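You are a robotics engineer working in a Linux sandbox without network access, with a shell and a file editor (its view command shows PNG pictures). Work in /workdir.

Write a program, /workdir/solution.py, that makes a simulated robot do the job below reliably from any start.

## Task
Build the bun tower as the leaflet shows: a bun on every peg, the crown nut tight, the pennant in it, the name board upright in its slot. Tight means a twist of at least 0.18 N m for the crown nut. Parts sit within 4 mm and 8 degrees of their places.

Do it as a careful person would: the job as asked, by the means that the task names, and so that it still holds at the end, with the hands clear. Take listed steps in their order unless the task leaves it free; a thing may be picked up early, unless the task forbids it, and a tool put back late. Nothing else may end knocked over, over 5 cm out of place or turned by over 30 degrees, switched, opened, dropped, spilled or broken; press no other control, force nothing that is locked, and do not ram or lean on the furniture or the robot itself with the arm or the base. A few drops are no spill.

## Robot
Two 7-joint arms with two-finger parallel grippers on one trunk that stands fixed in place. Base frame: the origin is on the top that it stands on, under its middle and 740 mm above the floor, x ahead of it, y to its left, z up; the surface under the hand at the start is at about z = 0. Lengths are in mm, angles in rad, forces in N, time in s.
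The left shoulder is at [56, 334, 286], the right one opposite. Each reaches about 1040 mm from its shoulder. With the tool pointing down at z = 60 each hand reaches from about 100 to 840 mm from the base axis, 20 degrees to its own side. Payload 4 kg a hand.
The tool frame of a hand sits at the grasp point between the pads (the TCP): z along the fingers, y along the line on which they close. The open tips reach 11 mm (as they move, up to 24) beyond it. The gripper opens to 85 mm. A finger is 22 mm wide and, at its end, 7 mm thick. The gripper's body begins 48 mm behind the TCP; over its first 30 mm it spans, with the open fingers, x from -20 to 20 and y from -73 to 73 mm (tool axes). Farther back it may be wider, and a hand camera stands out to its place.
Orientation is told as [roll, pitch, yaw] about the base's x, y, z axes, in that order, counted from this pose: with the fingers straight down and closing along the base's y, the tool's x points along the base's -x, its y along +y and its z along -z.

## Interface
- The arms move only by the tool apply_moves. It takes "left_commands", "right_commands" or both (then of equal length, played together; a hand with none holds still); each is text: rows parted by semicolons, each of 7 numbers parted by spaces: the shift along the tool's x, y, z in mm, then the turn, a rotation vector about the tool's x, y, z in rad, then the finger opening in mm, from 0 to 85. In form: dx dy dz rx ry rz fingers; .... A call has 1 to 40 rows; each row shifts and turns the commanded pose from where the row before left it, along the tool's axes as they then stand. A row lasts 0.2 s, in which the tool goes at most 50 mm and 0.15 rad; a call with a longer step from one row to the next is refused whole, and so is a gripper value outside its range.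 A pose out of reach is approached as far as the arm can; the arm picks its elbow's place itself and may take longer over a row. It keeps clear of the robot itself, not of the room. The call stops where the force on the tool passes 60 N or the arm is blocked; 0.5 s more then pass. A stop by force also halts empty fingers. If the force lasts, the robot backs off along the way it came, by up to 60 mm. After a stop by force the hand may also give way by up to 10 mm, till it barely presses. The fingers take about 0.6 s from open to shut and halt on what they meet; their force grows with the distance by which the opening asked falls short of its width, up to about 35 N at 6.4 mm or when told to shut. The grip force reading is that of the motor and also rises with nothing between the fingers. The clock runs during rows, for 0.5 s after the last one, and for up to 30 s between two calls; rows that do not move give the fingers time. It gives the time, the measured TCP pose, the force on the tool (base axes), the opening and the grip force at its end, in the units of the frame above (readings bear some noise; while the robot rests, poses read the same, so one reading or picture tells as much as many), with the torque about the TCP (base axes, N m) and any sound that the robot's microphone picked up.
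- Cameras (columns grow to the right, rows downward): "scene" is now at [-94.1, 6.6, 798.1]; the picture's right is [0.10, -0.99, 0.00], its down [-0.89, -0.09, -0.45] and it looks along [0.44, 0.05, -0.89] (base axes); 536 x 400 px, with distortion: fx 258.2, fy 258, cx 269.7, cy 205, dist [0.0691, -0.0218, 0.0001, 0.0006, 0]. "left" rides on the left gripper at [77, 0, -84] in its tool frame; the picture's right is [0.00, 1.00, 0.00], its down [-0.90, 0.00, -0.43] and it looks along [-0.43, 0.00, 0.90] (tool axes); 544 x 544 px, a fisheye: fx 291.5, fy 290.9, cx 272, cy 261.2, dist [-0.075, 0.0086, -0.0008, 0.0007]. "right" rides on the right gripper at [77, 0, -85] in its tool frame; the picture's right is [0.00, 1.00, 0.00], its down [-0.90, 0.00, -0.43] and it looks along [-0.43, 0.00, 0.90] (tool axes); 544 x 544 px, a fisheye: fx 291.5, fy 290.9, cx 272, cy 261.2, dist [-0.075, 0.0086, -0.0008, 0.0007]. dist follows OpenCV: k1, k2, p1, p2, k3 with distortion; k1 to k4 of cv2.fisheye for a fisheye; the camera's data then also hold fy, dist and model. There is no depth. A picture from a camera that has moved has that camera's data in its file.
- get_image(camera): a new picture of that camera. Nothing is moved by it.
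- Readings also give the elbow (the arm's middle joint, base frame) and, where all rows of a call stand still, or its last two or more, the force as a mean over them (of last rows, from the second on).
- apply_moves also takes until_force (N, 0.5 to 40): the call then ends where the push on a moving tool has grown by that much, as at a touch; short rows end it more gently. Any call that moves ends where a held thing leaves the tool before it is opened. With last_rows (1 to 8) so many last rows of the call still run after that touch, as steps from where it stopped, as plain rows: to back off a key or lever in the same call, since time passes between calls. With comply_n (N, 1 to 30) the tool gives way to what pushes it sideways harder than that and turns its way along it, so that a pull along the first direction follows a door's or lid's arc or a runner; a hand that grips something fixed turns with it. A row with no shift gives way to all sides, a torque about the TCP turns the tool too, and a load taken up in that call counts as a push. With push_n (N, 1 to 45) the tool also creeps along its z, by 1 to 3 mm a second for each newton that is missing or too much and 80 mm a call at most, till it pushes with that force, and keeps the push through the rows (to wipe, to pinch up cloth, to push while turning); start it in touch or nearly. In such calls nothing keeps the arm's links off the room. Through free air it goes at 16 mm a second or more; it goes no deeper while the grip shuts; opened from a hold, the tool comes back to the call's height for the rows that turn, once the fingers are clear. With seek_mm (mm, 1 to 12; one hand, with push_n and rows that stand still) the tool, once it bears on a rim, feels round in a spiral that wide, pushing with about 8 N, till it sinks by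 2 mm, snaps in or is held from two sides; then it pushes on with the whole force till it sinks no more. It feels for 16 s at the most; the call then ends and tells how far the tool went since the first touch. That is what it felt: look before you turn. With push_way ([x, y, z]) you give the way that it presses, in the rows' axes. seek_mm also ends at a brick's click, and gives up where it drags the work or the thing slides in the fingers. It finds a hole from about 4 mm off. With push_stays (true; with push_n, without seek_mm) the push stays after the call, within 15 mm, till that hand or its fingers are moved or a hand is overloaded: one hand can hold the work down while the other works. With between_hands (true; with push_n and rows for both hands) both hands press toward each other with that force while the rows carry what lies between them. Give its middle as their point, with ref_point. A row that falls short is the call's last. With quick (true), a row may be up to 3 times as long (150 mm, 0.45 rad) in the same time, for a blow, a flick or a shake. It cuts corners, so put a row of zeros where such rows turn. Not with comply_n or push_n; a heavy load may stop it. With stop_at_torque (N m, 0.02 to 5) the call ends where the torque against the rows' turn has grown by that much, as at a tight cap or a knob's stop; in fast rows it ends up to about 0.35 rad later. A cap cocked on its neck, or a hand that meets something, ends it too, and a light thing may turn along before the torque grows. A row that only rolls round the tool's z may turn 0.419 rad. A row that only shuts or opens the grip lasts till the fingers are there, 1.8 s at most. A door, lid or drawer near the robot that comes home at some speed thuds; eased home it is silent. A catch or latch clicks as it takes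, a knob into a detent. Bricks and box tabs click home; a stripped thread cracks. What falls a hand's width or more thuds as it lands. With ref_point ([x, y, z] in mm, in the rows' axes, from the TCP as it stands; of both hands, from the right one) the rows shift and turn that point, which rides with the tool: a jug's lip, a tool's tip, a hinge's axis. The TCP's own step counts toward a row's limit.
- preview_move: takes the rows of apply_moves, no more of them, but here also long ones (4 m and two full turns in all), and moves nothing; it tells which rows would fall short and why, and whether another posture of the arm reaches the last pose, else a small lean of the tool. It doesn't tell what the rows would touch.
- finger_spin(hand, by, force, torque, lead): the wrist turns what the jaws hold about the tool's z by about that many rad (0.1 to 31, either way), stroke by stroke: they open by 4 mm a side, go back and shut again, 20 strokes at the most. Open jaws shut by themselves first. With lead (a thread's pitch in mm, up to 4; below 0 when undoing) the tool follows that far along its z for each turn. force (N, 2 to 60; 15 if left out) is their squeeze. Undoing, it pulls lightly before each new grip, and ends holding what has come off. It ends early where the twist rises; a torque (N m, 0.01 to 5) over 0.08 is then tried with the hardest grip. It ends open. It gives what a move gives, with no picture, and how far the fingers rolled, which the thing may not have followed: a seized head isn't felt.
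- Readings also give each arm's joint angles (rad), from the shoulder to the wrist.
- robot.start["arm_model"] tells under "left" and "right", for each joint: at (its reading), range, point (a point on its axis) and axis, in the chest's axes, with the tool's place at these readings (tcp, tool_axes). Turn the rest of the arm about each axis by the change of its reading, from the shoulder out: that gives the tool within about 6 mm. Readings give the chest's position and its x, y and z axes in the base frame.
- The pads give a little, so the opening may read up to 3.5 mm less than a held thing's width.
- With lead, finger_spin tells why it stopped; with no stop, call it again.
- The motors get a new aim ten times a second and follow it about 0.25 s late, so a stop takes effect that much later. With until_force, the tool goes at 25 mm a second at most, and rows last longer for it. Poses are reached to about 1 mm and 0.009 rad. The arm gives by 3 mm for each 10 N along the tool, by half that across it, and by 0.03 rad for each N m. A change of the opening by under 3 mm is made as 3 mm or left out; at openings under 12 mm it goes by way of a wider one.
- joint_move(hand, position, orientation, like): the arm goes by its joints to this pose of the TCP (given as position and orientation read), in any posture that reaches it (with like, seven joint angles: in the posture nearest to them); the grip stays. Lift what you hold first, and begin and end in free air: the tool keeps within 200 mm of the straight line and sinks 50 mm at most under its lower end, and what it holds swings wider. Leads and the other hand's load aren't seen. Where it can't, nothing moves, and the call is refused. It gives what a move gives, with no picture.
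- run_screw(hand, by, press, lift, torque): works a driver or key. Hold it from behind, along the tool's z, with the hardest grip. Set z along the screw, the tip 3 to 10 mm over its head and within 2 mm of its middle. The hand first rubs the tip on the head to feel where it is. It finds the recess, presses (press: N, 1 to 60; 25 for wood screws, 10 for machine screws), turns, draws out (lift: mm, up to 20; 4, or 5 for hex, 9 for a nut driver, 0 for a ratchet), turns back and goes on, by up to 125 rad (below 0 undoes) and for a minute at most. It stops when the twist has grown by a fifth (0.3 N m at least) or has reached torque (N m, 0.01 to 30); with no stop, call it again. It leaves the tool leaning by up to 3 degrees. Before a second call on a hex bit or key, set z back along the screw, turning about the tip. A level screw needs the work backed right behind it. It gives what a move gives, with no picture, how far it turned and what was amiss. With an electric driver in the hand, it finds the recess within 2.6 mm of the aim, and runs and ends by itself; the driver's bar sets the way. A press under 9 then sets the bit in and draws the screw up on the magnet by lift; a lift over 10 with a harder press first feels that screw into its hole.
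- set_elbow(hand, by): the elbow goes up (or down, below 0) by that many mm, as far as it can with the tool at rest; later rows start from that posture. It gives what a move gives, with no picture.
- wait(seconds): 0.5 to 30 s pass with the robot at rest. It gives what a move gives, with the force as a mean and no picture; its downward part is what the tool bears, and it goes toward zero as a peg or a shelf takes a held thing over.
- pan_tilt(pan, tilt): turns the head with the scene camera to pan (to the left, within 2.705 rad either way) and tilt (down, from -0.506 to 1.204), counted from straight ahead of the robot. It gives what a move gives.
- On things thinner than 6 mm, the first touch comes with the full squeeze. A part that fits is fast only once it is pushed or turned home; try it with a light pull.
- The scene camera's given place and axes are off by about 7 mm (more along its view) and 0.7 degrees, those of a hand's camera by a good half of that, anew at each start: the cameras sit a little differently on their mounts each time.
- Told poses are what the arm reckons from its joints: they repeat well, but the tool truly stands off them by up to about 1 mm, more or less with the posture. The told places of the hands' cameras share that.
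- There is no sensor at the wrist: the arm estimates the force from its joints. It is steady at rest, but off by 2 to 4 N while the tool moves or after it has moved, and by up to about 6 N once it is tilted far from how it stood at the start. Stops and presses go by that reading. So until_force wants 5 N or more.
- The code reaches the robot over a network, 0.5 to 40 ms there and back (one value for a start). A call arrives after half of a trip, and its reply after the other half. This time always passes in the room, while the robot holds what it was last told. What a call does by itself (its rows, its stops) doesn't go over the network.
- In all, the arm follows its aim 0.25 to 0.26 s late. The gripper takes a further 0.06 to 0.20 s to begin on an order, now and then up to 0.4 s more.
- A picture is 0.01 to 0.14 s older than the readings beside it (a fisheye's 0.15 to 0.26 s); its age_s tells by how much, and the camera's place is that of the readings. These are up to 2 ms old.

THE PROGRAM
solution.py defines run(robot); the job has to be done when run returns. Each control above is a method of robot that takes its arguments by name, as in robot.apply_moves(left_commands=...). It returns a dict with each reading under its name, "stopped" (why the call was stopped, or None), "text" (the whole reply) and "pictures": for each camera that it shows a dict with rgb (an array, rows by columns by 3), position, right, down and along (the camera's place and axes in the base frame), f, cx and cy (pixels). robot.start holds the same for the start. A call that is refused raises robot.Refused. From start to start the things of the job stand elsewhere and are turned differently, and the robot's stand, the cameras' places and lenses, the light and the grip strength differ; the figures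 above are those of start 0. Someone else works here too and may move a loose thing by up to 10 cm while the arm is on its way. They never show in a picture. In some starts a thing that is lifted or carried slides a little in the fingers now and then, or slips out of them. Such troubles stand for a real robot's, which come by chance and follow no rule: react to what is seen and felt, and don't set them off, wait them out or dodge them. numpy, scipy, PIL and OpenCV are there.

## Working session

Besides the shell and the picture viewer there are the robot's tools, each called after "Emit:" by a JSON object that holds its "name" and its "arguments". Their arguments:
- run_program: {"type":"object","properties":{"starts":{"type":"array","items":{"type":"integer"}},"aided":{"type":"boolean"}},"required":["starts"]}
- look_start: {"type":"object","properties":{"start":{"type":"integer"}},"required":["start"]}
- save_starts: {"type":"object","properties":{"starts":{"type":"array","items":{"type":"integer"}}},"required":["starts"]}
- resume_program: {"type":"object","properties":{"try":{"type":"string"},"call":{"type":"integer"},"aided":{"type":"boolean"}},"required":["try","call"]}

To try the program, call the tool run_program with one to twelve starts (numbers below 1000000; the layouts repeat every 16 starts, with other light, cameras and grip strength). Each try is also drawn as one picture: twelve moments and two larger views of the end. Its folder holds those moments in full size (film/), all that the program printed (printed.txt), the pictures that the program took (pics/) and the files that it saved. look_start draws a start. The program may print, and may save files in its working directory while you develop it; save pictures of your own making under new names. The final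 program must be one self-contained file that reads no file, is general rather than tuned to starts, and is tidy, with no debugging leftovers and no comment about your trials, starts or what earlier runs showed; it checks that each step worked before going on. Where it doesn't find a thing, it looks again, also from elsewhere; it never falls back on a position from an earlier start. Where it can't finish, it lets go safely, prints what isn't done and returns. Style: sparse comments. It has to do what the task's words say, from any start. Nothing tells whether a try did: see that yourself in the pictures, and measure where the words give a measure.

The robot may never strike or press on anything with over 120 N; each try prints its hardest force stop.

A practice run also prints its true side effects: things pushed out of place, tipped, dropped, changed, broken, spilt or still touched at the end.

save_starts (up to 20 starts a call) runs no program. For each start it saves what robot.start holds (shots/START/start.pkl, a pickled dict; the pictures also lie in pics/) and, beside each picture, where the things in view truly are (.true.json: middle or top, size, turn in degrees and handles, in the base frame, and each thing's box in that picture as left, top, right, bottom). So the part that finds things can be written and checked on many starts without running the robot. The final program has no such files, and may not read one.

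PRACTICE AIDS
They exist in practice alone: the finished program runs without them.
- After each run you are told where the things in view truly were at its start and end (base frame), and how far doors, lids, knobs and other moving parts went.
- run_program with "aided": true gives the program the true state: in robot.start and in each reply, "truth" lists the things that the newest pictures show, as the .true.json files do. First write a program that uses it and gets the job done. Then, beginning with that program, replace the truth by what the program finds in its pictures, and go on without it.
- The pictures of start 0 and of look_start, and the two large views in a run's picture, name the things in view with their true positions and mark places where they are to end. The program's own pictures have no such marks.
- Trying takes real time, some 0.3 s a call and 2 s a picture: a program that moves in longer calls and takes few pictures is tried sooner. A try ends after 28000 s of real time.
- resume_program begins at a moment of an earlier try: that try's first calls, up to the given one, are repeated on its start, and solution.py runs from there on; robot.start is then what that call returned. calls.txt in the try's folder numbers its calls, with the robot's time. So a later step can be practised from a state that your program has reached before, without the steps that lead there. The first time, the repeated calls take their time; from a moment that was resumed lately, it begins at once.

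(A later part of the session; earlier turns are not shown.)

```bash
cd /workdir && cat src/p6_plan.py src/p5_table.py
```

```text
Pick = namedtuple("Pick", "effort thing arm grip facing")
HOVER, LOOK_UNDER, LIFT = 70.0, 55.0, 60.0
RELAY = 12.0  # the effort of setting a part down on the way and taking it anew
MOST_TILT = 0.85  # let go with less tilt than this, a round part drops onto its foot


def grasp(part, grip, facing):
    """The tool's pose for a grip on a part."""
    rotation, tip = tool_axes(facing, grip.lean), finger_tip(grip.width)
    offset = part.rotation[:, 2] * grip.height - rotation[:, 2] * (tip - grip.depth)
    corner = offset[2] - tip * np.cos(grip.lean) - 11 * abs(np.sin(grip.lean))
    return Pose(part.position + offset + UP * max(grip.floor - corner, 0), rotation)


def stance(kind, hold):
    """A held part brought as nearly upright as the hand can lean: the table under it, in the tool's frame, and its tilt."""
    lean = np.arctan2(-hold.rotation[0, 2], -hold.rotation[2, 2])
    tool = Pose(np.zeros(3), tool_axes(0, np.clip(lean, -1.25, 1.12)))
    part = tool @ hold
    floor = min(part.position[2] - kind.body[0][2] * np.sin(part.tilt), lowest(HAND_BODY, tool) - 5)
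    return tool.inverse() @ Pose.upright((*part.position[:2], floor), part.yaw), part.tilt


def goes_straight_in(kind, pose):
    """Whether a part, taken as it is, sits in the fingers exactly enough to be seated."""
    return not kind.part or kind.part.turns < 3 and pose.tilt < 0.12


def part_shape(kind):
    """Small spheres that fill a part's outline."""
    grid = box(*2 * [range(-84, 85, 14)], (4, 18, 32, 46))
    return np.c_[grid, np.full(len(grid), 6)][distance_to(grid, np.array(kind.body, float)) < 2]


class Planner:
    def __init__(self, table, arms):
        self.table, self.arms, self.failures = table, arms, []

    def effort(self, arm, shape, poses, **options):
        """How awkward it is to go through the poses; infinite if they cannot be used."""
        spare = min(arm.spare_reach(pose) for pose in poses)
        usable = spare > 0 and lowest(shape, poses[0]) > 0
        room = self.table.clearance(shape, poses, **options).min() if usable else 0
        if room < 1:
            return np.inf
        turn = abs(arm.polar(poses[0])[2])
        failed = sum(who is arm and np.linalg.norm(where.position - poses[0].position) < 130
                     and angle_between(where, poses[0]) < 0.5 for who, where in self.failures)
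        crowding = max(1 - apart(backed(poses[0], 250).position, arm.shoulder * (1, -1, 1)) / 190, 0)
        strain = 0.15 * turn + 5 * max(turn - 2.5, 0) + max(1 - spare / 50, 0) ** 2
        return 12 / (room + 2) + strain + 10 * crowding + 4 * np.log1p(failed)

    def picking(self, arm, thing, tool):
        poses = [tool, backed(tool, HOVER / 2), backed(tool, HOVER), tool.raised(LIFT)]
        return self.effort(arm, hand_shape(thing.kind.opening), poses, ignore=thing, floor=thing.pose.position[2])

    def seating(self, arm, seat, tool):
        kind = seat.kind
        if tool.rotation[2, 2] > (-0.98 if kind is NUT else -0.6) or kind is NUT and abs(arm.polar(tool)[2]) > 1.6:
            return np.inf
        poses = [tool, backed(tool, HOVER / 2), backed(tool, HOVER), tool.raised(kind.entry / 2),
                 tool.raised(kind.entry + LOOK_UNDER)]
        return self.effort(arm, hand_shape(kind.opening), poses, floor=self.table.place_of(seat).position[2])

    def righting(self, arm, thing, tool, seat):
        """The effort of going on from a grip on a fallen part."""
        kind, hold = seat.kind, tool.inverse() @ thing.pose @ thing.kind.lie
        if goes_straight_in(thing.kind, thing.pose):
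            tools = (self.table.place_of(seat).spun(turn) @ hold.inverse() for turn in headings(kind.turns))
            return min(self.seating(arm, seat, tool) for tool in tools)
        _, tilt = stance(kind, hold)
        return 6 * tilt if kind.turns > 2 and tilt < MOST_TILT else np.inf

    def pick(self, thing, seat):
        """The easiest way to take a thing so that it can be seated or righted; failing that, to take it at all."""
        kind, target = thing.kind, self.table.place_of(seat)
        facings, options = headings(kind.sides), []
        for arm, (rank, grip) in itertools.product(self.arms, enumerate(kind.grips)):
            if 0.3 * rank > min((option.effort for option in options), default=np.inf) - 1.5:
                continue
            tools = [grasp(thing.pose, grip, thing.pose.yaw + facing) for facing in facings]
            picks = np.array([self.picking(arm, thing, tool) for tool in tools])
            if picks.min() < np.inf and not kind.part:
                seats = [self.seating(arm, seat, grasp(target, grip, target.yaw + facing)) for facing in facings]
                seats = np.tile(np.reshape(seats, (kind.turns, -1)).min(axis=0), kind.turns)
            for k in np.flatnonzero(picks < np.inf):
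                onward = self.righting(arm, thing, tools[k], seat) if kind.part else seats[k]
                effort = picks[k] + min(onward, np.inf if kind is PENNANT else RELAY) + 0.3 * rank
                options.append(Pick(effort, thing, arm, grip, thing.pose.yaw + facings[k]))
        return min((option for option in options if option.effort < np.inf), key=lambda o: o.effort, default=None)

    def turn_to_seat(self, load, seat):
        """Which of its equal headings a held part is best seated in; None if it has to be set down first."""
        tools = {turn: load.tool_for(self.table.place_of(seat), turn) for turn in headings(seat.kind.turns)}
        efforts = {turn: self.seating(load.arm, seat, tool) for turn, tool in tools.items()}
        best = min(efforts, key=efforts.get)
        return best if efforts[best] < RELAY and goes_straight_in(load.taken_as, load.origin) else None

    def spare_place(self, arm, kind, hold, seat):
        """A tool pose that sets a held part down on bare table, from where it can be taken on toward its seat."""
        spots, doubt = self.table.spots(max(np.hypot(x, y) + radius for x, y, radius, _ in kind.body) + 30)
        strain = sum(np.maximum(abs(apart(spots, other.shoulder) - 450) - 100, 0) for other in self.arms)
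        options = []
        for spot in spots[np.argsort(strain + 0.4 * apart(spots, arm.pose.position) + 15 * doubt)][:300:3]:
            things = [Thing(kind, Pose.upright(spot, turn)) for turn in headings(12)]
            efforts = [self.picking(arm, thing, thing.pose @ hold.inverse()) for thing in things]
            for k in np.argsort(efforts)[:12 if kind.sides == 2 else 1]:
                if efforts[k] < np.inf:
                    onward = self.pick(things[k], seat)
                    options.append((efforts[k] + (onward.effort if onward else 3 * RELAY), things[k].pose @ hold.inverse()))
            if sum(effort < RELAY for effort, _ in options) > 8:
                break
        return min(options, key=lambda option: option[0])[1] if options else None

    def viewpoint(self, arms, place, distance, facing):
        """An arm and a pose from which its camera looks at a place, from about the side `facing`."""
        options = []
        for arm, aside, lean, back in itertools.product(arms, (0, 0.5, -0.5), (0.3, 0, 0.55, -0.3), (0, 60)):
            pose = backed(Pose(place, tool_axes(facing + aside, lean)), distance + back)
            amiss = abs(aside) + 2 * abs(lean - 0.3) + back / 50
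            options.append((self.effort(arm, hand_shape(85), [pose]) + amiss, arm, pose))
        effort, arm, pose = min(options, key=lambda option: option[0])
        return (arm, pose) if effort < 6 else None

    def route(self, arm, shape, goal):
        """The lowest path to the goal that keeps well clear of everything, else the best one, and whether it is clear."""
        def fits(pose):
            return arm.spare_reach(pose) > -3 and all(self.table.to_wall(pose.carry(shape[:, :3])) > shape[:, 3] + 25)

        routes = []
        least = max(arm.aim.position[2], goal.position[2])
        tightest = min(self.table.clearance(shape, [arm.aim])[0], 0) - 3
        for height, straighten in itertools.product(np.arange(least, max(least + 1, 420), 25), (0, 1)):
            poses = arm.path(goal, height, straighten, fits)
            up, down = steps(arm.aim, poses[0], 22), steps(poses[-1], goal, 22)
            across, upright = (self.table.clearance(shape, part).min() for part in (poses, up + down[:-1]))
            short = [max(0, *(-15 - arm.spare_reach(pose) for pose in part)) for part in (up, poses[1:] + down)]
            lack = max(24 - across, 0) + 3 * max(-upright, -across, 0) + 0.3 * sum(short)
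            way = steps(arm.aim, poses[0]) + poses[1:] + steps(poses[-1], goal)
            routes.append((lack + 0.01 * height + 0.1 * straighten, way, min(across, upright + 10) > tightest))
            if not lack:
                break
        return min(routes, key=lambda route: route[0])[1:]


class Thing:
    serials = itertools.count()

    def __init__(self, kind, pose):
        self.kind, self.pose, self.serial = kind, pose, next(self.serials)
        self.picture, self.coarseness, self.votes, self.best_vote, self.inspected = None, np.inf, 0.0, 0.0, False

    def could_be(self, kind, pose):
        small = (kind.part or kind).turns == FACINGS
        reach = 30 if kind is self.kind or small else 75
        return kind.name == self.kind.name and apart(pose.position, self.pose.position) < reach

    def update(self, view, kind, pose, score):
        """Take a sighting in; False if it has the thing lying another way than a better one had."""
        size = view.pixel_size(pose.position)
        vote = score / max(size, 0.8)
        if kind is not self.kind and vote < self.best_vote:
            return False
        moved = kind is not self.kind or apart(pose.position, self.pose.position) > 3 + 5 * size
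        if moved or size < max(1.2 * self.coarseness, 0.9):
            self.kind, self.pose, self.coarseness = kind, pose, size
        self.picture, self.votes, self.best_vote = view.picture, self.votes + vote, max(self.best_vote, vote)
        return True

    def shows_in(self, view):
        """Whether the thing is in a close picture, if not by the search of the whole picture, then by its outline."""
        kind = self.kind
        if self.picture is not view.picture:
            if kind.part:
                _, pose, share = fit_fallen(view, kind, self.pose)
            else:
                contours = [BOARD_EDGE] if kind is BOARD else kind.contours
                pose, share = fit(view, contours, self.pose, (4, 4, 0, 0, 0, 0.1 * (kind.turns < 3)), reach=4)
            if share > (0.64 if kind is NUT else 0.8 if kind is BOARD else 0.3 if kind.part is BUN else 0.5):
                self.update(view, kind, pose, share)
        return self.picture is view.picture


def cylinders(kind, pose):
    body = np.array(kind.body, float)
    tops = pose.carry(body[:, [0, 1, 3]])
    return np.c_[tops[:, :2], body[:, 2], tops[:, 2]]


def distance_to(points, posts):
    side = apart(points[..., None, :], posts) - posts[:, 2]
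    over = points[..., None, 2] - posts[:, 3]
    distance = np.hypot(np.maximum(side, 0), np.maximum(over, 0)) + np.minimum(np.maximum(side, over), 0)
    return distance.min(axis=-1, initial=500.0)


class Table:
    """The loose parts, the tower as far as it is built, and the space that has been seen to be free."""
    CELL = 10.0
    VOXELS = np.float32(np.mgrid[-300:850:CELL, -1250:950:CELL, CELL:300:CELL]).transpose(1, 2, 3, 0)
    AHEAD = np.array([heading(angle) for angle in np.linspace(-0.5, 0.5, 21)])

    def __init__(self):
        self.free = np.zeros(self.VOXELS.shape[:3], bool)
        self.doubts = np.zeros(self.VOXELS.shape[:3], int)
        self.bare = np.zeros(self.VOXELS.shape[:2])
        self.wall = self.room = None
        self.things, self.built, self.mislaid = [], [], None
        self.base, self.heading_known, self.twists = None, True, [0.0] * len(DECKS)

    @property
    def level(self):
        return sum(seat.kind.name in TIERS for seat in self.built)

    def carve(self, view, seen=()):
        """Whatever lies on a line of sight to bare wood or to a known thing is free."""
        wood = cv2.medianBlur(np.uint8(view.mask["wood"]), 3)
        clear = wood.copy()
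        for thing, pose in seen:
            for x, y, radius, top in cylinders(thing.kind, pose):
                hull = view.project(lathe((radius + 7, 0), (radius + 7, top + 3)) + (x, y, 0))
                cv2.fillConvexPoly(clear, cv2.convexHull(np.int32(hull)), 1)
        clear = cv2.erode(clear, np.ones((5, 5), np.uint8), borderValue=0)
        lit = cv2.erode(cv2.medianBlur(np.uint8(1 - view.mask["dark"]), 7), np.ones((9, 9), np.uint8), borderValue=0)

        def seen_against(points, *masks):
            pixels = np.moveaxis(view.project(points), -1, 0)[::-1]
            below = points[..., 2] < view.position[2] - 0.4 * apart(points, view.position)
            return [below & (ndimage.map_coordinates(mask, pixels, order=0) > 0) for mask in masks]

        open_question = ~self.free
        self.free[open_question], in_sight = seen_against(self.VOXELS[open_question], clear, lit)
        self.doubts[open_question] += in_sight
        bare, in_sight = seen_against(self.VOXELS[:, :, 0], wood, lit)
        self.bare += 0.35 * (bare | in_sight) * (bare - self.bare)
        self.wall, self.room = self.far_edge(), None

    def far_edge(self):
        """Normals and distances of three lines that run closely along the far edge of the table."""
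        ahead = self.VOXELS[:, :, 0][ndimage.binary_opening(self.free[:, :, 0], iterations=2)] @ self.AHEAD.T
        distances = ahead.max(axis=0, initial=0.0)
        first = np.argmax((ahead > distances - 80).sum(axis=0)[1:-1])
        return self.AHEAD[first:first + 3], distances[first:first + 3]

    def solid(self):
        """Voxels that were in sight more than once, never proved free, and stand on others like them."""
        solid = ~self.free & (self.doubts > 1)
        for z in range(1, solid.shape[2]):
            overhang = (np.ones((1, 1)), np.ones((3, 3)), None)[z % 3]
            solid[:, :, z] &= ndimage.binary_dilation(solid[:, :, z - 1], overhang)
        return solid

    def spots(self, radius):
        """Places on the table with room for a disc, and by how much each was not seen to be bare of late."""
        room, lately = (ndimage.distance_transform_edt(mask, self.CELL)[::3, ::3]
                        for mask in (self.free[:, :, 0], self.bare > 0.55))
        places = self.VOXELS[::3, ::3, 0] * (1, 1, 0)
        usable = np.minimum(room, distance_to(places, self.posts())) > radius
        return places[usable], np.maximum(radius - lately[usable], 0)

    def take_in(self, view):
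        """Update everything from the picture of an empty hand; gives the things seen, with their poses in it."""
        self.things = [thing for thing in self.things if not self.is_gone(view, thing)]
        if self.base:
            self.follow_tower(view)
        found = [sighting for sighting in sightings(view) if not self.base or not (
            sighting.kind is BASE or self.hidden_by_tower(view, sighting.pose.position + 20 * UP))]
        seen = {}
        for kind, pose, score in itertools.chain(found, self.strays(view) if self.mislaid else ()):
            near = [thing for thing in self.things if thing.could_be(kind, pose)]
            if not near:
                near = [Thing(kind, pose)]
                self.things += near
            if near[0].update(view, kind, pose, score):
                seen[near[0]] = pose
        self.carve(view, seen.items())
        return seen.items()

    def strays(self, view):
        """Sightings of the mislaid kind of part where it may have fallen: on the table or on the top deck."""
        part, deck = self.mislaid, DECKS[self.level]
        face = deck.seat + deck.face

        def has_room(place):
            if place[2] > 1:
                buns = [self.place_of(seat).position for seat in self.built if seat.kind is BUN and seat.deck == self.level]
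                return 20 < apart(place, self.base.position) < deck.radius and all(apart(place, bun) > 32 for bun in buns)
            near = apart(self.VOXELS[:, :, 0], place) < 35
            was_bare = near.any() and self.free[near, 0].mean() > 0.4
            return (was_bare or part.turns < FACINGS) and not self.hidden_by_tower(view, place + 12 * UP)

        def plausible(place):
            stamped = part is BUN and view.share("red", lathe((4, 30), (8, 30), (12, 30)) + place) > 0.06
            return has_room(place) and not stamped

        if part is BUN:
            yield from (sighting for sighting in find_buns(view, face) if has_room(sighting.pose.position))
        for z in (0, face):
            yield from find_fallen(view, part, z, plausible)

    @staticmethod
    def is_gone(view, thing):
        *_, radius, top = thing.kind.body[0]
        probes = thing.pose.carry(circle(0.4 * radius, 0.85 * top))
        return thing.kind.turns > 2 and view.pixel_size(probes[0]) < 1.6 and view.share("wood", probes) > 0.85

    def hidden_by_tower(self, view, point):
        return distance_to(np.linspace(point, view.position, 60), self.tower(rod=False)).min() < 0

    def candidates(self, kind):
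        things = [thing for thing in self.things if thing.kind.name == kind.name]
        most = max((thing.votes for thing in things), default=0)
        if kind is not BUN:
            return sorted(things, key=lambda thing: -thing.votes)[:1]
        return sorted(things, key=lambda t: (t.votes < 0.1 * most, apart(t.pose.position, self.base.position)))

    def forget(self, thing):
        self.things = [other for other in self.things if other is not thing]

    def deck(self, level):
        return self.base @ Pose.upright(UP * DECKS[level].seat, DECKS[level].first + self.twists[level])

    def place_of(self, seat):
        return self.base.spun(self.twists[seat.deck] if seat.kind is BUN else 0) @ seat.pose

    def tower(self, rod=True):
        if not self.base:
            return np.zeros((0, 4))
        posts = np.vstack([cylinders(BASE, self.base)] + [cylinders(s.kind, self.place_of(s)) for s in self.built])
        return posts if rod else posts[posts[:, 2] > 10]

    def posts(self, ignore=None):
        return np.vstack([MAST, self.tower()] + [cylinders(t.kind, t.pose) for t in self.things if t is not ignore])

    def follow_tower(self, view, trust=0.7):
        """Measure the top deck anew and move the whole tower with it; False if it does not show well enough."""
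        level = self.level
        deck, before = DECKS[level], self.deck(level)
        size = view.pixel_size(before.position)
        pose, share = fit(view, deck.kind.contours, before, (6, 6, 0, 0, 0, 0), reach=5)
        if share < 0.3:
            discs = [pose for pose, _ in find_discs(view, deck, deck.seat, 0.3)]
            if not discs or apart(discs[0].position, before.position) > 130:
                return False
            pose = Pose(discs[0].position, before.rotation)
        shift = pose.position - before.position
        if np.linalg.norm(shift) > 3 + 5 * size:
            self.base, self.heading_known = self.base.shifted(shift), False
        elif size < 1.15:
            turn = deck_turn(view, deck, pose, [s.peg for s in self.built if s.deck == level and s.kind is BUN])
            turn *= trust if abs(turn) < 0.06 else 1
            self.base = self.base.shifted(shift * (trust + 0.2)).spun(0 if level else turn)
            self.twists[level] += turn if level else 0
        if not self.heading_known:
            faced, score = face_slot(view, self.base.position)
            if score > 0.55:
                self.base, self.heading_known = faced, True
        return True

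    def follow_slot(self, view):
        pose, share = fit(view, SLOT, self.base @ SLOT_PLACE, (5, 5, 0, 0, 0, 0.08), reach=6)
        if share > 0.5:
            self.base = pose @ SLOT_PLACE.inverse()
        return share > 0.5 or self.follow_tower(view)

    def clearance(self, shape, poses, ignore=None, floor=0.0):
        """How far a shape of spheres stays from everything, at each of the poses."""
        if self.room is None:
            self.room = ndimage.distance_transform_edt(~self.solid(), sampling=self.CELL)
        points = np.array([pose.carry(shape[:, :3]) for pose in poses])
        posts = self.posts(ignore)
        posts = posts[(posts[:, 3] > floor + 1) & (apart(posts[:, None], points[:, 0]).min(axis=1) < 300)]
        cells = np.moveaxis((points - self.VOXELS[0, 0, 0]) / self.CELL, -1, 0)
        unknown = ndimage.map_coordinates(self.room, cells, order=1, mode="nearest")
        unknown = np.where(points[..., 2] < 300, unknown, np.inf)
        return (np.minimum.reduce([distance_to(points, posts), unknown, self.to_wall(points)]) - shape[:, 3]).min(axis=1)

    def to_wall(self, points):
        normals, distances = self.wall
        return (distances - points @ normals.T).min(axis=-1) + 5
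```

```bash
cd /workdir && cat src/p3_parts.py src/p4_find.py
```

```text
# A part's own frame has its origin in the middle of its underside and z up.
# body: upright cylinders (x, y, radius, top). entry: how far it slides onto its seat.
# turns: how many headings are alike, of the FACINGS that are tried. patch: a colour and points that show it.
# sides: from how many facings it can be gripped. part, lie: for a fallen part, its usual kind and how that lies.
FACINGS = 24
Kind = namedtuple("Kind", "name contours body grips opening entry turns patch sides part lie",
                  defaults=(FACINGS, None, Pose.upright((0, 0, 0))))
# The pads meet the part at `height`, `depth` from their ends, and stay above `floor`.
Grip = namedtuple("Grip", "lean height width depth floor")
Deck = namedtuple("Deck", "kind colour radius seat face pegs circle first")
Seat = namedtuple("Seat", "kind deck pose peg", defaults=(None,))


def grips(leans, *shape):
    return [Grip(lean, *shape) for lean in leans]


def peg_places(count, radius):
    return circle(radius, 0, count)


def disc_body(radius, face, sleeve, count, pegs):
    return [(0, 0, radius, face), (0, 0, 11, sleeve)] + [(x, y, 3, face + 12) for x, y, _ in peg_places(count, pegs)]


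STAMP_HEIGHT = 28.8
STAMP = Contour(circle(11.5, STAMP_HEIGHT), "red", least=0.08)
BUN = Kind("bun", [Contour(circle(10.75, STAMP_HEIGHT), "red", "line", 0.08)], [(0, 0, 22.5, 20), (0, 0, 16, 31)],
           grips((0, -0.25, 0.25, -0.45, 0.45, 0.6), 9, 44.3, 5, 2.8), 62, 12, FACINGS, ("white", circle(16, 24)))
BASE = Kind("base", [Contour(lathe((92, 0), (92, 23), (91, 24)), "red")],
            disc_body(93, 24, 70, 5, 64.5) + [(0, 0, 4, 184)] + [(-105, y, 10, 20) for y in range(-32, 33, 16)],
            [], 0, 0, 1, ("red", circle(86, 24)))
WIDE = Kind("wide tier", [Contour(lathe((76, 0), (76, 6)), "gold")], disc_body(76, 6, 52, 4, 52),
            grips((0.45, -0.45, 0.6), 39, 22, 12, 15), 48, 114, 4, ("gold", circle(66, 6)))
SMALL = Kind("small tier", [Contour(lathe((64, 0), (64, 6)), "green")], disc_body(64, 6, 52, 3, 40),
             grips((0, 0.25, -0.25, 0.45, -0.45), 39, 22, 12, 15), 48, 62, 3, ("green", circle(55, 6)))
NUT_TOP = [Contour(circle(5, 32), "dark"), Contour(lathe((9, 20), (9, 32)), "shine", keep=lambda p: p[:, 2] > 31.9)]
NUT = Kind("crown nut", NUT_TOP + [Contour(lathe((13.6, 0), (13.6, 12)), "gold", keep=lambda p: p[:, 2] < 0.1)],
           [(0, 0, 14.5, 32)], grips((0,), 8, 26.8, 5, 3) + grips((0.3, -0.3, 0.5, 0.65), 25, 18, 7, 16),
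           50, 4, FACINGS, ("gold", circle(8, 22)))
FLAG = np.array([(2.8, 0, 26), (2.8, 0, 54), (46, 0, 40)])
CLOTH = np.array([(8, 0, 34), (8, 0, 40), (8, 0, 46), (16, 0, 36), (16, 0, 44), (24, 0, 40), (32, 0, 40)])
KNOB = lathe((3, 55), (6.5, 59), (6.5, 68), (4.3, 72))
PENNANT = Kind("pennant", [Contour(FLAG, "pink", least=0.2), Contour(KNOB, "gold")],
               [(0, 0, 7, 72), (18, 0, 6, 49), (38, 0, 8, 44)], grips((0, 0.25, -0.25), 63.5, 12.9, 8, 55),
               36, 18, 1, ("pink", CLOTH))
SLAB = box((-2.3, 2.3), (-35, 35), (0, 44))
BOARD_EDGE = Contour(SLAB, "slate", least=0.2, keep=lambda p: p[:, 2] > 16)
BOARD = Kind("name board", [Contour(box([-2.3], (-33.5, 33.5), (12.7, 42)), "light", "line", 0.05),
                            Contour(SLAB, "slate", least=0.2, keep=lambda p: p[:, 2] > 43.9)],
             [(0, y, 8, 44) for y in range(-27, 28, 18)], grips((0.2, 0.1, 0.35, 0, 0.5), 34, 70, 9, 19),
             85, 12, 2, ("olive", box([-2], np.linspace(-22, 22, 15), np.linspace(24, 37, 5))), 2)
SLOT = [Contour(box((-8, 8), (-39.3, 39.3), (0, 20)), "red", keep=lambda p: p[:, 0] < 7),
        Contour(box((-3.3, 1.8), (-35.2, 35.2), [20]), "dark", least=0.15)]
SLOT_PLACE = Pose.upright((-105, 0, 0))

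DECKS = [Deck(BASE, "red", 92, 0, 24, 5, 64.5, 0), Deck(WIDE, "gold", 76, 70, 6, 4, 52, np.pi / 4),
         Deck(SMALL, "green", 64, 122, 6, 3, 40, 0)]
TIERS = {deck.kind.name: deck for deck in DECKS[1:]}
NUT_TIGHT, THREAD, PITCH, TWIST = 174.0, 7.5, 1.25, 0.3
PENNANT_IN_RACK, BOARD_IN_RACK = 7.0, 8.0


def fallen(part, contours, patch, tilt, middle, width, leans, sides=2, spin=0.0):
    """A part on its side or head, its top toward x, as a kind whose origin lies under the place to grip it."""
    rotation = turned((0, tilt, 0)) @ turned(UP * spin)
    hull = np.vstack([contour.points for contour in contours])
    lie = Pose(-middle * rotation[:, 2] * (1, 1, 0) - UP * min(hull @ rotation[2]), rotation)
    centre, radius = cv2.minEnclosingCircle(np.float32(lie.carry(hull)[:, :2]))
    opening = min(part.opening, width + (20 if part.turns > 2 else 15))
    return Kind(part.name, [contour._replace(points=lie.carry(contour.points)) for contour in contours],
                [(*centre, radius, lie.carry(hull)[:, 2].max())], grips(leans, lie.carry(middle * UP)[2], width, 7, 0.6),
                opening, 0, 1, (patch[0], lie.carry(patch[1])), sides, part, lie)


DOME = Contour(lathe((20.3, 0), (22.8, 6), (22.1, 13), (18.7, 21), (15, 25.5), (10.7, 28.8), (4, 31)), "blue", least=0.06)
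COLLAR = Contour(lathe((13.8, 0), (13.8, 13)), "shine")
NUT_SIDES = [COLLAR._replace(keep=lambda p: p[:, 0] < -11.1),
             Contour(lathe((9, 18), (9, 32)), "shine", keep=lambda p: p[:, 0] > -5.9)]
POLE = Contour(lathe((2.5, 0), (2.5, 26)), "gold", least=0.06)
BOARD_FACE = [BOARD.contours[0], Contour(SLAB, "slate", least=0.2)]
FALLEN = [
    fallen(BUN, [DOME, Contour(circle(4.2, 1.5), "dark")], ("white", circle(13, 0)), np.pi, 7, 44.3,
           (-1.25, 0, -0.4, 0.4, -0.8), FACINGS),
    fallen(BUN, [DOME], ("white", circle(11, 14)), 2.04, 8, 44.3, (-1.2, -0.8, -0.4, 0, 0.3)),
    fallen(NUT, NUT_SIDES, ("brass", lathe((6, 6), (3, 24))), np.pi / 2, 24, 18, (-1.1, -0.75, 0.4, 0, -0.4)),
    fallen(NUT, [COLLAR, Contour(circle(5, 0), "dark")], ("brass", circle(9, 4)), np.pi, 6, 26.8, (-1.25, 0, -0.4), FACINGS),
    fallen(BOARD, BOARD_FACE, ("slate", box([-2], range(-28, 29, 8), (8, 22, 36))), np.pi / 2, 33, 70,
           (-1.1, -0.9, -0.75, 0, -0.4)),
    *(fallen(PENNANT, [*PENNANT.contours, POLE], PENNANT.patch, 1.505, 63.5, 12.9, (-1.1, -0.9, -0.7, 0, -0.4), spin=spin)
      for spin in (-1.47, 1.47)),
    *(fallen(tier, [*tier.contours, Contour(circle(4.8, 52), "dark")], tier.patch, tilt, 39, 22, (0, 0.3, -0.3), FACINGS)
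      for tier in (WIDE, SMALL) for tilt in (0.13, 0.3))]


def leaflet():
    """The seats in the order of building, in the frame of the base, whose x points away from the slot."""
    for level, deck in enumerate(DECKS):
        pose = Pose.upright(UP * deck.seat, deck.first)
        if level:
            yield Seat(deck.kind, level - 1, pose)
        for peg, place in enumerate(peg_places(deck.pegs, deck.circle)):
            yield Seat(BUN, level, pose @ Pose.upright(place + UP * deck.face), peg)
    yield Seat(NUT, 2, Pose.upright(UP * (NUT_TIGHT + THREAD)))
    yield Seat(PENNANT, 2, Pose.upright(UP * (NUT_TIGHT + 14), -np.pi / 2))
    yield Seat(BOARD, 0, SLOT_PLACE.raised(8))


Sighting = namedtuple("Sighting", "kind pose score")
SLIDE_AND_TURN = (8, 8, 0, 0, 0, 0.15)


def top_view(view, z, cell):
    """A grid of places at height z under the camera, and where each of them is in the picture."""
    half = np.clip(1.3 * (view.position[2] - z) + 60, 200, 500)
    ticks = np.arange(-half, half, cell)
    grid = np.stack(np.meshgrid(view.position[0] + ticks, view.position[1] + ticks, z, indexing="ij"), -1)[:, :, 0]
    return grid, view.project(grid)


def ring_mean(image, inner, outer, cell):
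    ticks = cell * np.arange(-(outer // cell) - 1, outer // cell + 2)
    radius = np.hypot(*np.meshgrid(ticks, ticks))
    kernel = np.clip(0.5 + np.minimum(radius - (inner or -cell), outer - radius) / cell, 0, 1)
    return cv2.filter2D(image, -1, np.float32(kernel / kernel.sum()))


def peaks(score, grid, least, spacing, most=30):
    """The best local maxima of a score, as places on the table."""
    size = 2 * int(spacing / (grid[1, 0, 0] - grid[0, 0, 0])) + 1
    found = (score > least) & (score == ndimage.maximum_filter(score, size))
    places = []
    for place in grid[found][np.argsort(-score[found])][:300] * (1, 1, 0):
        if len(places) < most and all(apart(place, other) > spacing for other in places):
            places.append(place)
    return places


def blobs(view, colour, z, inside, outside, least, cell, most=30):
    grid, pixels = top_view(view, z, cell)
    image = view.read(view.mask[colour], pixels)
    score = ring_mean(image, *inside, cell) - ring_mean(image, *outside, cell)
    return peaks(score, grid, least, inside[1] + 8, most)


def best_match(view, probes, place, spread=0, cell=3, yaws=np.linspace(-np.pi, np.pi, 48, endpoint=False)):
    """The upright pose near a place at which probes (colour, weight, points) score highest."""
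    ticks = np.arange(-spread, spread + 1, cell)
    places = place + box(ticks, ticks, [0])
    rotations = Rotation.from_rotvec(np.outer(yaws, UP)).as_matrix()
    score = sum(weight * view.share(colour, places[:, None, None] + points @ rotations.transpose(0, 2, 1))
                for colour, weight, points in probes)
    which, yaw = np.unravel_index(np.argmax(score), score.shape)
    return Pose(places[which], rotations[yaw]), score.max()


def find_buns(view, z=0.0):
    grid, pixels = top_view(view, z + STAMP_HEIGHT, 1.5)
    red, white = view.read(view.field["red"], pixels), view.read(view.mask["white"], pixels)
    score = (ring_mean(red, 0, 11.5, 1.5) - ring_mean(red, 13, 16, 1.5)) * (ring_mean(white, 13, 17, 1.5) > 0.55)
    for place in (peak + UP * z for peak in peaks(score, grid, 0.06, 20, 60)):
        dough, around = (view.at(view.field["white"], ring + place) for ring in (circle(15, 25), circle(34, 12)))
        if (view.share("white", circle(17, 22) + place) > 0.65 and np.mean(around > np.median(dough) - 0.08) < 0.25
                and 0.02 < view.share("red", lathe((3, 30), (7, 30), (10.7, 29)) + place) < 0.8):
            contours = BUN.contours if view.pixel_size(place) < 0.9 else [STAMP]
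            pose, share = fit(view, contours, Pose.upright(place), (3, 3, 0, 0, 0, 0), reach=2)
            if share > 0.5:
                yield Sighting(BUN, pose, share)


def peg_turn(view, deck, pose, span, taken=()):
    """The turn, of up to `span`, that lays a deck's bare pegs on those in the picture; None if they don't show."""
    turns = np.arange(-span, span, 0.006)
    angles = turns[:, None] + [2 * np.pi * peg / deck.pegs for peg in range(deck.pegs) if peg not in taken]
    feet = deck.circle * np.stack([np.cos(angles), np.sin(angles), 0 * angles], -1)
    middle = pose.carry(feet[:, :, None] + np.outer(deck.face + np.array([2.5, 6, 9.5]), UP))
    aside = unit(np.cross(middle - view.position, pose.rotation[:, 2]))
    left, *peg, right = (view.at(view.colour, middle + aside * by) for by in (-5.5, -2, 0, 2, 5.5))

    def unlike(a, b):
        return np.linalg.norm(a - b, axis=-1) / (np.linalg.norm(a + b, axis=-1) + 0.3)

    ridge = np.mean([np.minimum(unlike(part, left), unlike(part, right)) for part in peg], axis=0)
    flanks = [view.at(view.mask[deck.colour], middle + aside * by) for by in (-6, 6)]
    likely = np.minimum(*flanks) * (1 - view.at(view.mask["white"], middle))
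    score = (likely * np.clip(ridge - 0.7 * unlike(left, right), 0, 0.15)).mean(axis=2).sum(axis=1)
    score = ndimage.gaussian_filter1d(score, 3)
    top = np.clip(score - 0.6 * score.max(), 0, None) * (abs(turns - turns[np.argmax(score)]) < 5 / deck.circle)
    return np.average(turns, weights=top) if score.max() > 0.025 else None


def deck_turn(view, deck, pose, taken):
    """How far a deck is turned from a pose, by its bare pegs and by the buns on the others."""
    turns = [peg_turn(view, deck, pose, 0.2, taken)] if len(taken) < deck.pegs else []
    for place in peg_places(deck.pegs, deck.circle)[taken]:
        bun, share = fit(view, BUN.contours, pose @ Pose.upright(place + UP * deck.face), (5, 5, 0, 0, 0, 0), reach=5)
        seen = pose.inverse().carry(bun.position)
        if share > 0.55 and abs(np.hypot(*seen[:2]) - deck.circle) < 2.5:
            turns.append(wrap(bearing(seen) - bearing(place)))
    return np.median([turn for turn in turns if turn is not None] or [0.0])


def find_discs(view, deck, lift=0.0, least=0.4):
    rims = (15, deck.radius - 6), (deck.radius + 12, deck.radius + 26)
    for place in blobs(view, deck.colour, lift + deck.face, *rims, least, 4, 2):
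        pose, share = fit(view, deck.kind.contours, Pose.upright(place + UP * lift), reach=12)
        if share > least + 0.05:
            yield pose, share


def find_tier(view, deck):
    for pose, share in find_discs(view, deck):
        turn = peg_turn(view, deck, pose, np.pi / deck.pegs + 0.1)
        if turn is not None:
            yield Sighting(deck.kind, pose.spun(turn), share)


def face_slot(view, place):
    """The base at a place, turned so that its slot lies where the picture has it, and how well that matches."""
    probes = [("red", 1, box((-110, -100), np.linspace(-36, 36, 9), [19])),
              ("red", -1, box((-110, -100), (-58, -50, 50, 58), [10])), ("red", -1, box([-128], (-30, 0, 30), [0]))]
    return best_match(view, probes, place, yaws=np.linspace(-np.pi, np.pi, 180))


def find_base(view):
    for pose, share in find_discs(view, DECKS[0]):
        pose, score = face_slot(view, pose.position)
        turn = peg_turn(view, DECKS[0], pose, 0.15)
        if turn is not None and score > 0.45:
            yield Sighting(BASE, pose.spun(turn), share * score)


def find_nuts(view):
    foot, around, rim, bore = circle(11, 4, 16), circle(18, 0, 16), circle(7, 32, 12), circle(2, 32, 6)
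    probes = [("brass", 1, foot), ("brass", -1, around), ("bright", 1, rim), ("bright", -1, bore), ("wood", -0.5, rim)]
    for place in blobs(view, "brass", 14, (0, 11), (25, 35), 0.35, 2, 6):
        pose, _ = best_match(view, probes, place, 12, 1, [0])
        pose, share = fit(view, NUT.contours, pose, (3, 3, 0, 0, 0, 0), reach=2.5)
        hollow = view.share("bright", pose.carry(bore)) < 0.7 * view.share("bright", pose.carry(rim))
        alone = view.share("wood", pose.carry(circle(26, 0))) > 0.35 and view.share("brass", pose.carry(around)) < 0.4
        warm = view.share("brass", pose.carry(foot)) > 0.35 and view.at(view.field["red"], pose.carry(foot)).mean() > -0.06
        if share > 0.66 and hollow and alone and warm:
            yield Sighting(NUT, pose, share)


def find_pennants(view):
    probes = [("pink", 1, CLOTH), ("brass", 1, circle(3, 65, 6)), ("brass", -0.5, circle(13, 65, 8))]
    for place in blobs(view, "pink", PENNANT_IN_RACK + 40, (0, 10), (35, 45), 0.08, 2, 2):
        pose, score = best_match(view, probes, place + UP * PENNANT_IN_RACK, 27)
        if score > 1.0:
            pose, share = fit(view, PENNANT.contours, pose, SLIDE_AND_TURN, reach=4)
            if share > 0.4:
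                yield Sighting(PENNANT, pose, share)


def find_boards(view):
    along, up = np.linspace(-31, 31, 7), (24, 32, 40)
    face, lettering = box([-2], along, up + (43,)), BOARD.patch[1]
    sides = [box([0], [-38.5], up), box([0], [38.5], up), box([3], along, [47])]
    probes = [("slate", 3, face), ("olive", 1, lettering[::4])] + [("slate", -1, side) for side in sides]
    for place in blobs(view, "olive", 33, (0, 12), (48, 60), 0.2, 2.5, 8):
        facing_away = bearing(place - view.position) + np.linspace(-1.2, 1.2, 27)
        pose, _ = best_match(view, probes, place + UP * BOARD_IN_RACK, 18, 2, facing_away)
        if view.share("wood", pose.carry(box((-9, -14), along, [-BOARD_IN_RACK]))) > 0.6:
            pose, _ = best_match(view, probes, place, 18, 2, facing_away)
        pose, share = fit(view, [BOARD_EDGE], pose, SLIDE_AND_TURN, reach=4)
        contrast = sorted(view.share("slate", pose.carry(face)) - view.share("slate", pose.carry(side)) for side in sides)
        face_on = unit(pose.position + 30 * UP - view.position) @ pose.rotation[:, 0] > 0.3
        lettered = view.share("olive", pose.carry(lettering)) > 0.4 and view.share("gold", pose.carry(lettering)) > 0.1
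        if share > 0.65 and face_on and lettered and contrast[0] > 0.15 and contrast[1] > 0.35:
            yield Sighting(BOARD, pose, share)


def rough_match(view, kind, pose):
    """How well a kind's outline stands out of the picture, at the best of a few shifts from a pose."""
    ticks = np.linspace(-0.3, 0.3, 7) * min(kind.body[0][2], 42)
    shifts, strengths = box(ticks, ticks, [0]), []
    for contour in (contour for contour in kind.contours if contour.kind == "step"):
        points, normals = outline(view, contour.points, pose)
        if len(points):
            pixels = view.project(pose.carry(points) + shifts[:, None])
            step = normals * 2.5 / view.pixel_size(pose.position)
            inside, outside = (view.read(view.field[contour.field], pixels + side * step) for side in (-1, 1))
            strengths.append(np.clip((inside - outside) / (3 * contour.least), -1, 1).mean(axis=1))
    strength = np.mean(strengths, axis=0)
    return Sighting(kind, pose.shifted(shifts[np.argmax(strength)]), strength.max())


def fit_fallen(view, kind, pose):
    """A fallen part near a pose; it is taken to rest on something only where lying flat fits worse."""
    flat, flat_share = fit(view, kind.contours, pose, (6, 6, 0, 0, 0, 0.2), reach=2 + kind.body[0][2] / 7)
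    tipped, share = fit(view, kind.contours, flat, (3, 3, 0, 0.1, 0.1, 0.1), pivot=kind.grips[0].height, reach=4)
    pose = tipped if share > flat_share + 0.1 else flat
    shares = [fit(view, [contour], pose, (0.2, 0.2, 0, 0, 0, 0), reach=1)[1] for contour in kind.contours]
    return Sighting(kind, pose, np.mean(shares + [0.5] * (len(shares) < 2)))


def find_fallen(view, part, z, plausible):
    kinds = [kind for kind in FALLEN if kind.part is part]
    (colour, patch), radius = kinds[0].patch, kinds[0].body[0][2]
    inside, outside = (0, np.linalg.norm(patch.std(axis=0))), (radius + 12, radius + 20)
    for place in blobs(view, colour.replace("white", "blue"), z + patch[:, 2].mean(), inside, outside, 0.15, 2):
        from_above = apart(place, view.position) < 2 * (view.position[2] - z) - 180
        if from_above and view.pixel_size(place) < 1.4 and plausible(place + UP * z):
            tries = []
            for kind in kinds:
                centred = Pose.upright(kind.patch[1].mean(axis=0) * (-1, -1, 0))
                rough = [rough_match(view, kind, Pose.upright(place + UP * z, yaw) @ centred) for yaw in headings(24)]
                tries += [fit_fallen(view, kind, start.pose) for start in sorted(rough, key=lambda s: -s.score)[:3]]
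            best = max(tries, key=lambda sighting: sighting.score)
            if best.score > 0.62:
                yield best


def sits_at(view, kind, pose):
    """Whether a part's outline shows where it would if the part stood at a pose."""
    play = 0.1 * (kind is PENNANT)
    seen, share = fit(view, kind.contours, pose, (3, 3, 0, play, play, play), reach=4)
    note("sits", seen.position - pose.position, round(share, 2))
    return share > 0.5 and apart(seen.position, pose.position) < 3


def sightings(view):
    return itertools.chain(find_buns(view), find_base(view), find_tier(view, DECKS[1]), find_tier(view, DECKS[2]),
                           find_nuts(view), find_pennants(view), find_boards(view))


def mount_error(marks):
    """How a hand's camera really sits, from the rays along which it saw things that stayed put."""
    which, place, axes, ray, z, blur = map(np.array, zip(*marks))
    which = np.unique(which, return_inverse=True)[1]

    def misses(mount):
        origin = place + axes @ mount[:3]
        way = np.einsum("nij,nj->ni", axes, ray @ turned(mount[3:] / 1000).T)
        seen = (origin + way * ((z - origin[:, 2]) / way[:, 2])[:, None])[:, :2]
        mean = np.stack([np.bincount(which, c / blur ** 2) / np.bincount(which, blur ** -2) for c in seen.T], 1)
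        return np.r_[((seen - mean[which]) / blur[:, None]).ravel(), mount / (5, 5, 10, 8, 8, 8)]

    rough = least_squares(misses, np.zeros(6), loss="soft_l1", f_scale=3).x
    return least_squares(misses, rough, loss="cauchy", f_scale=2).x
```

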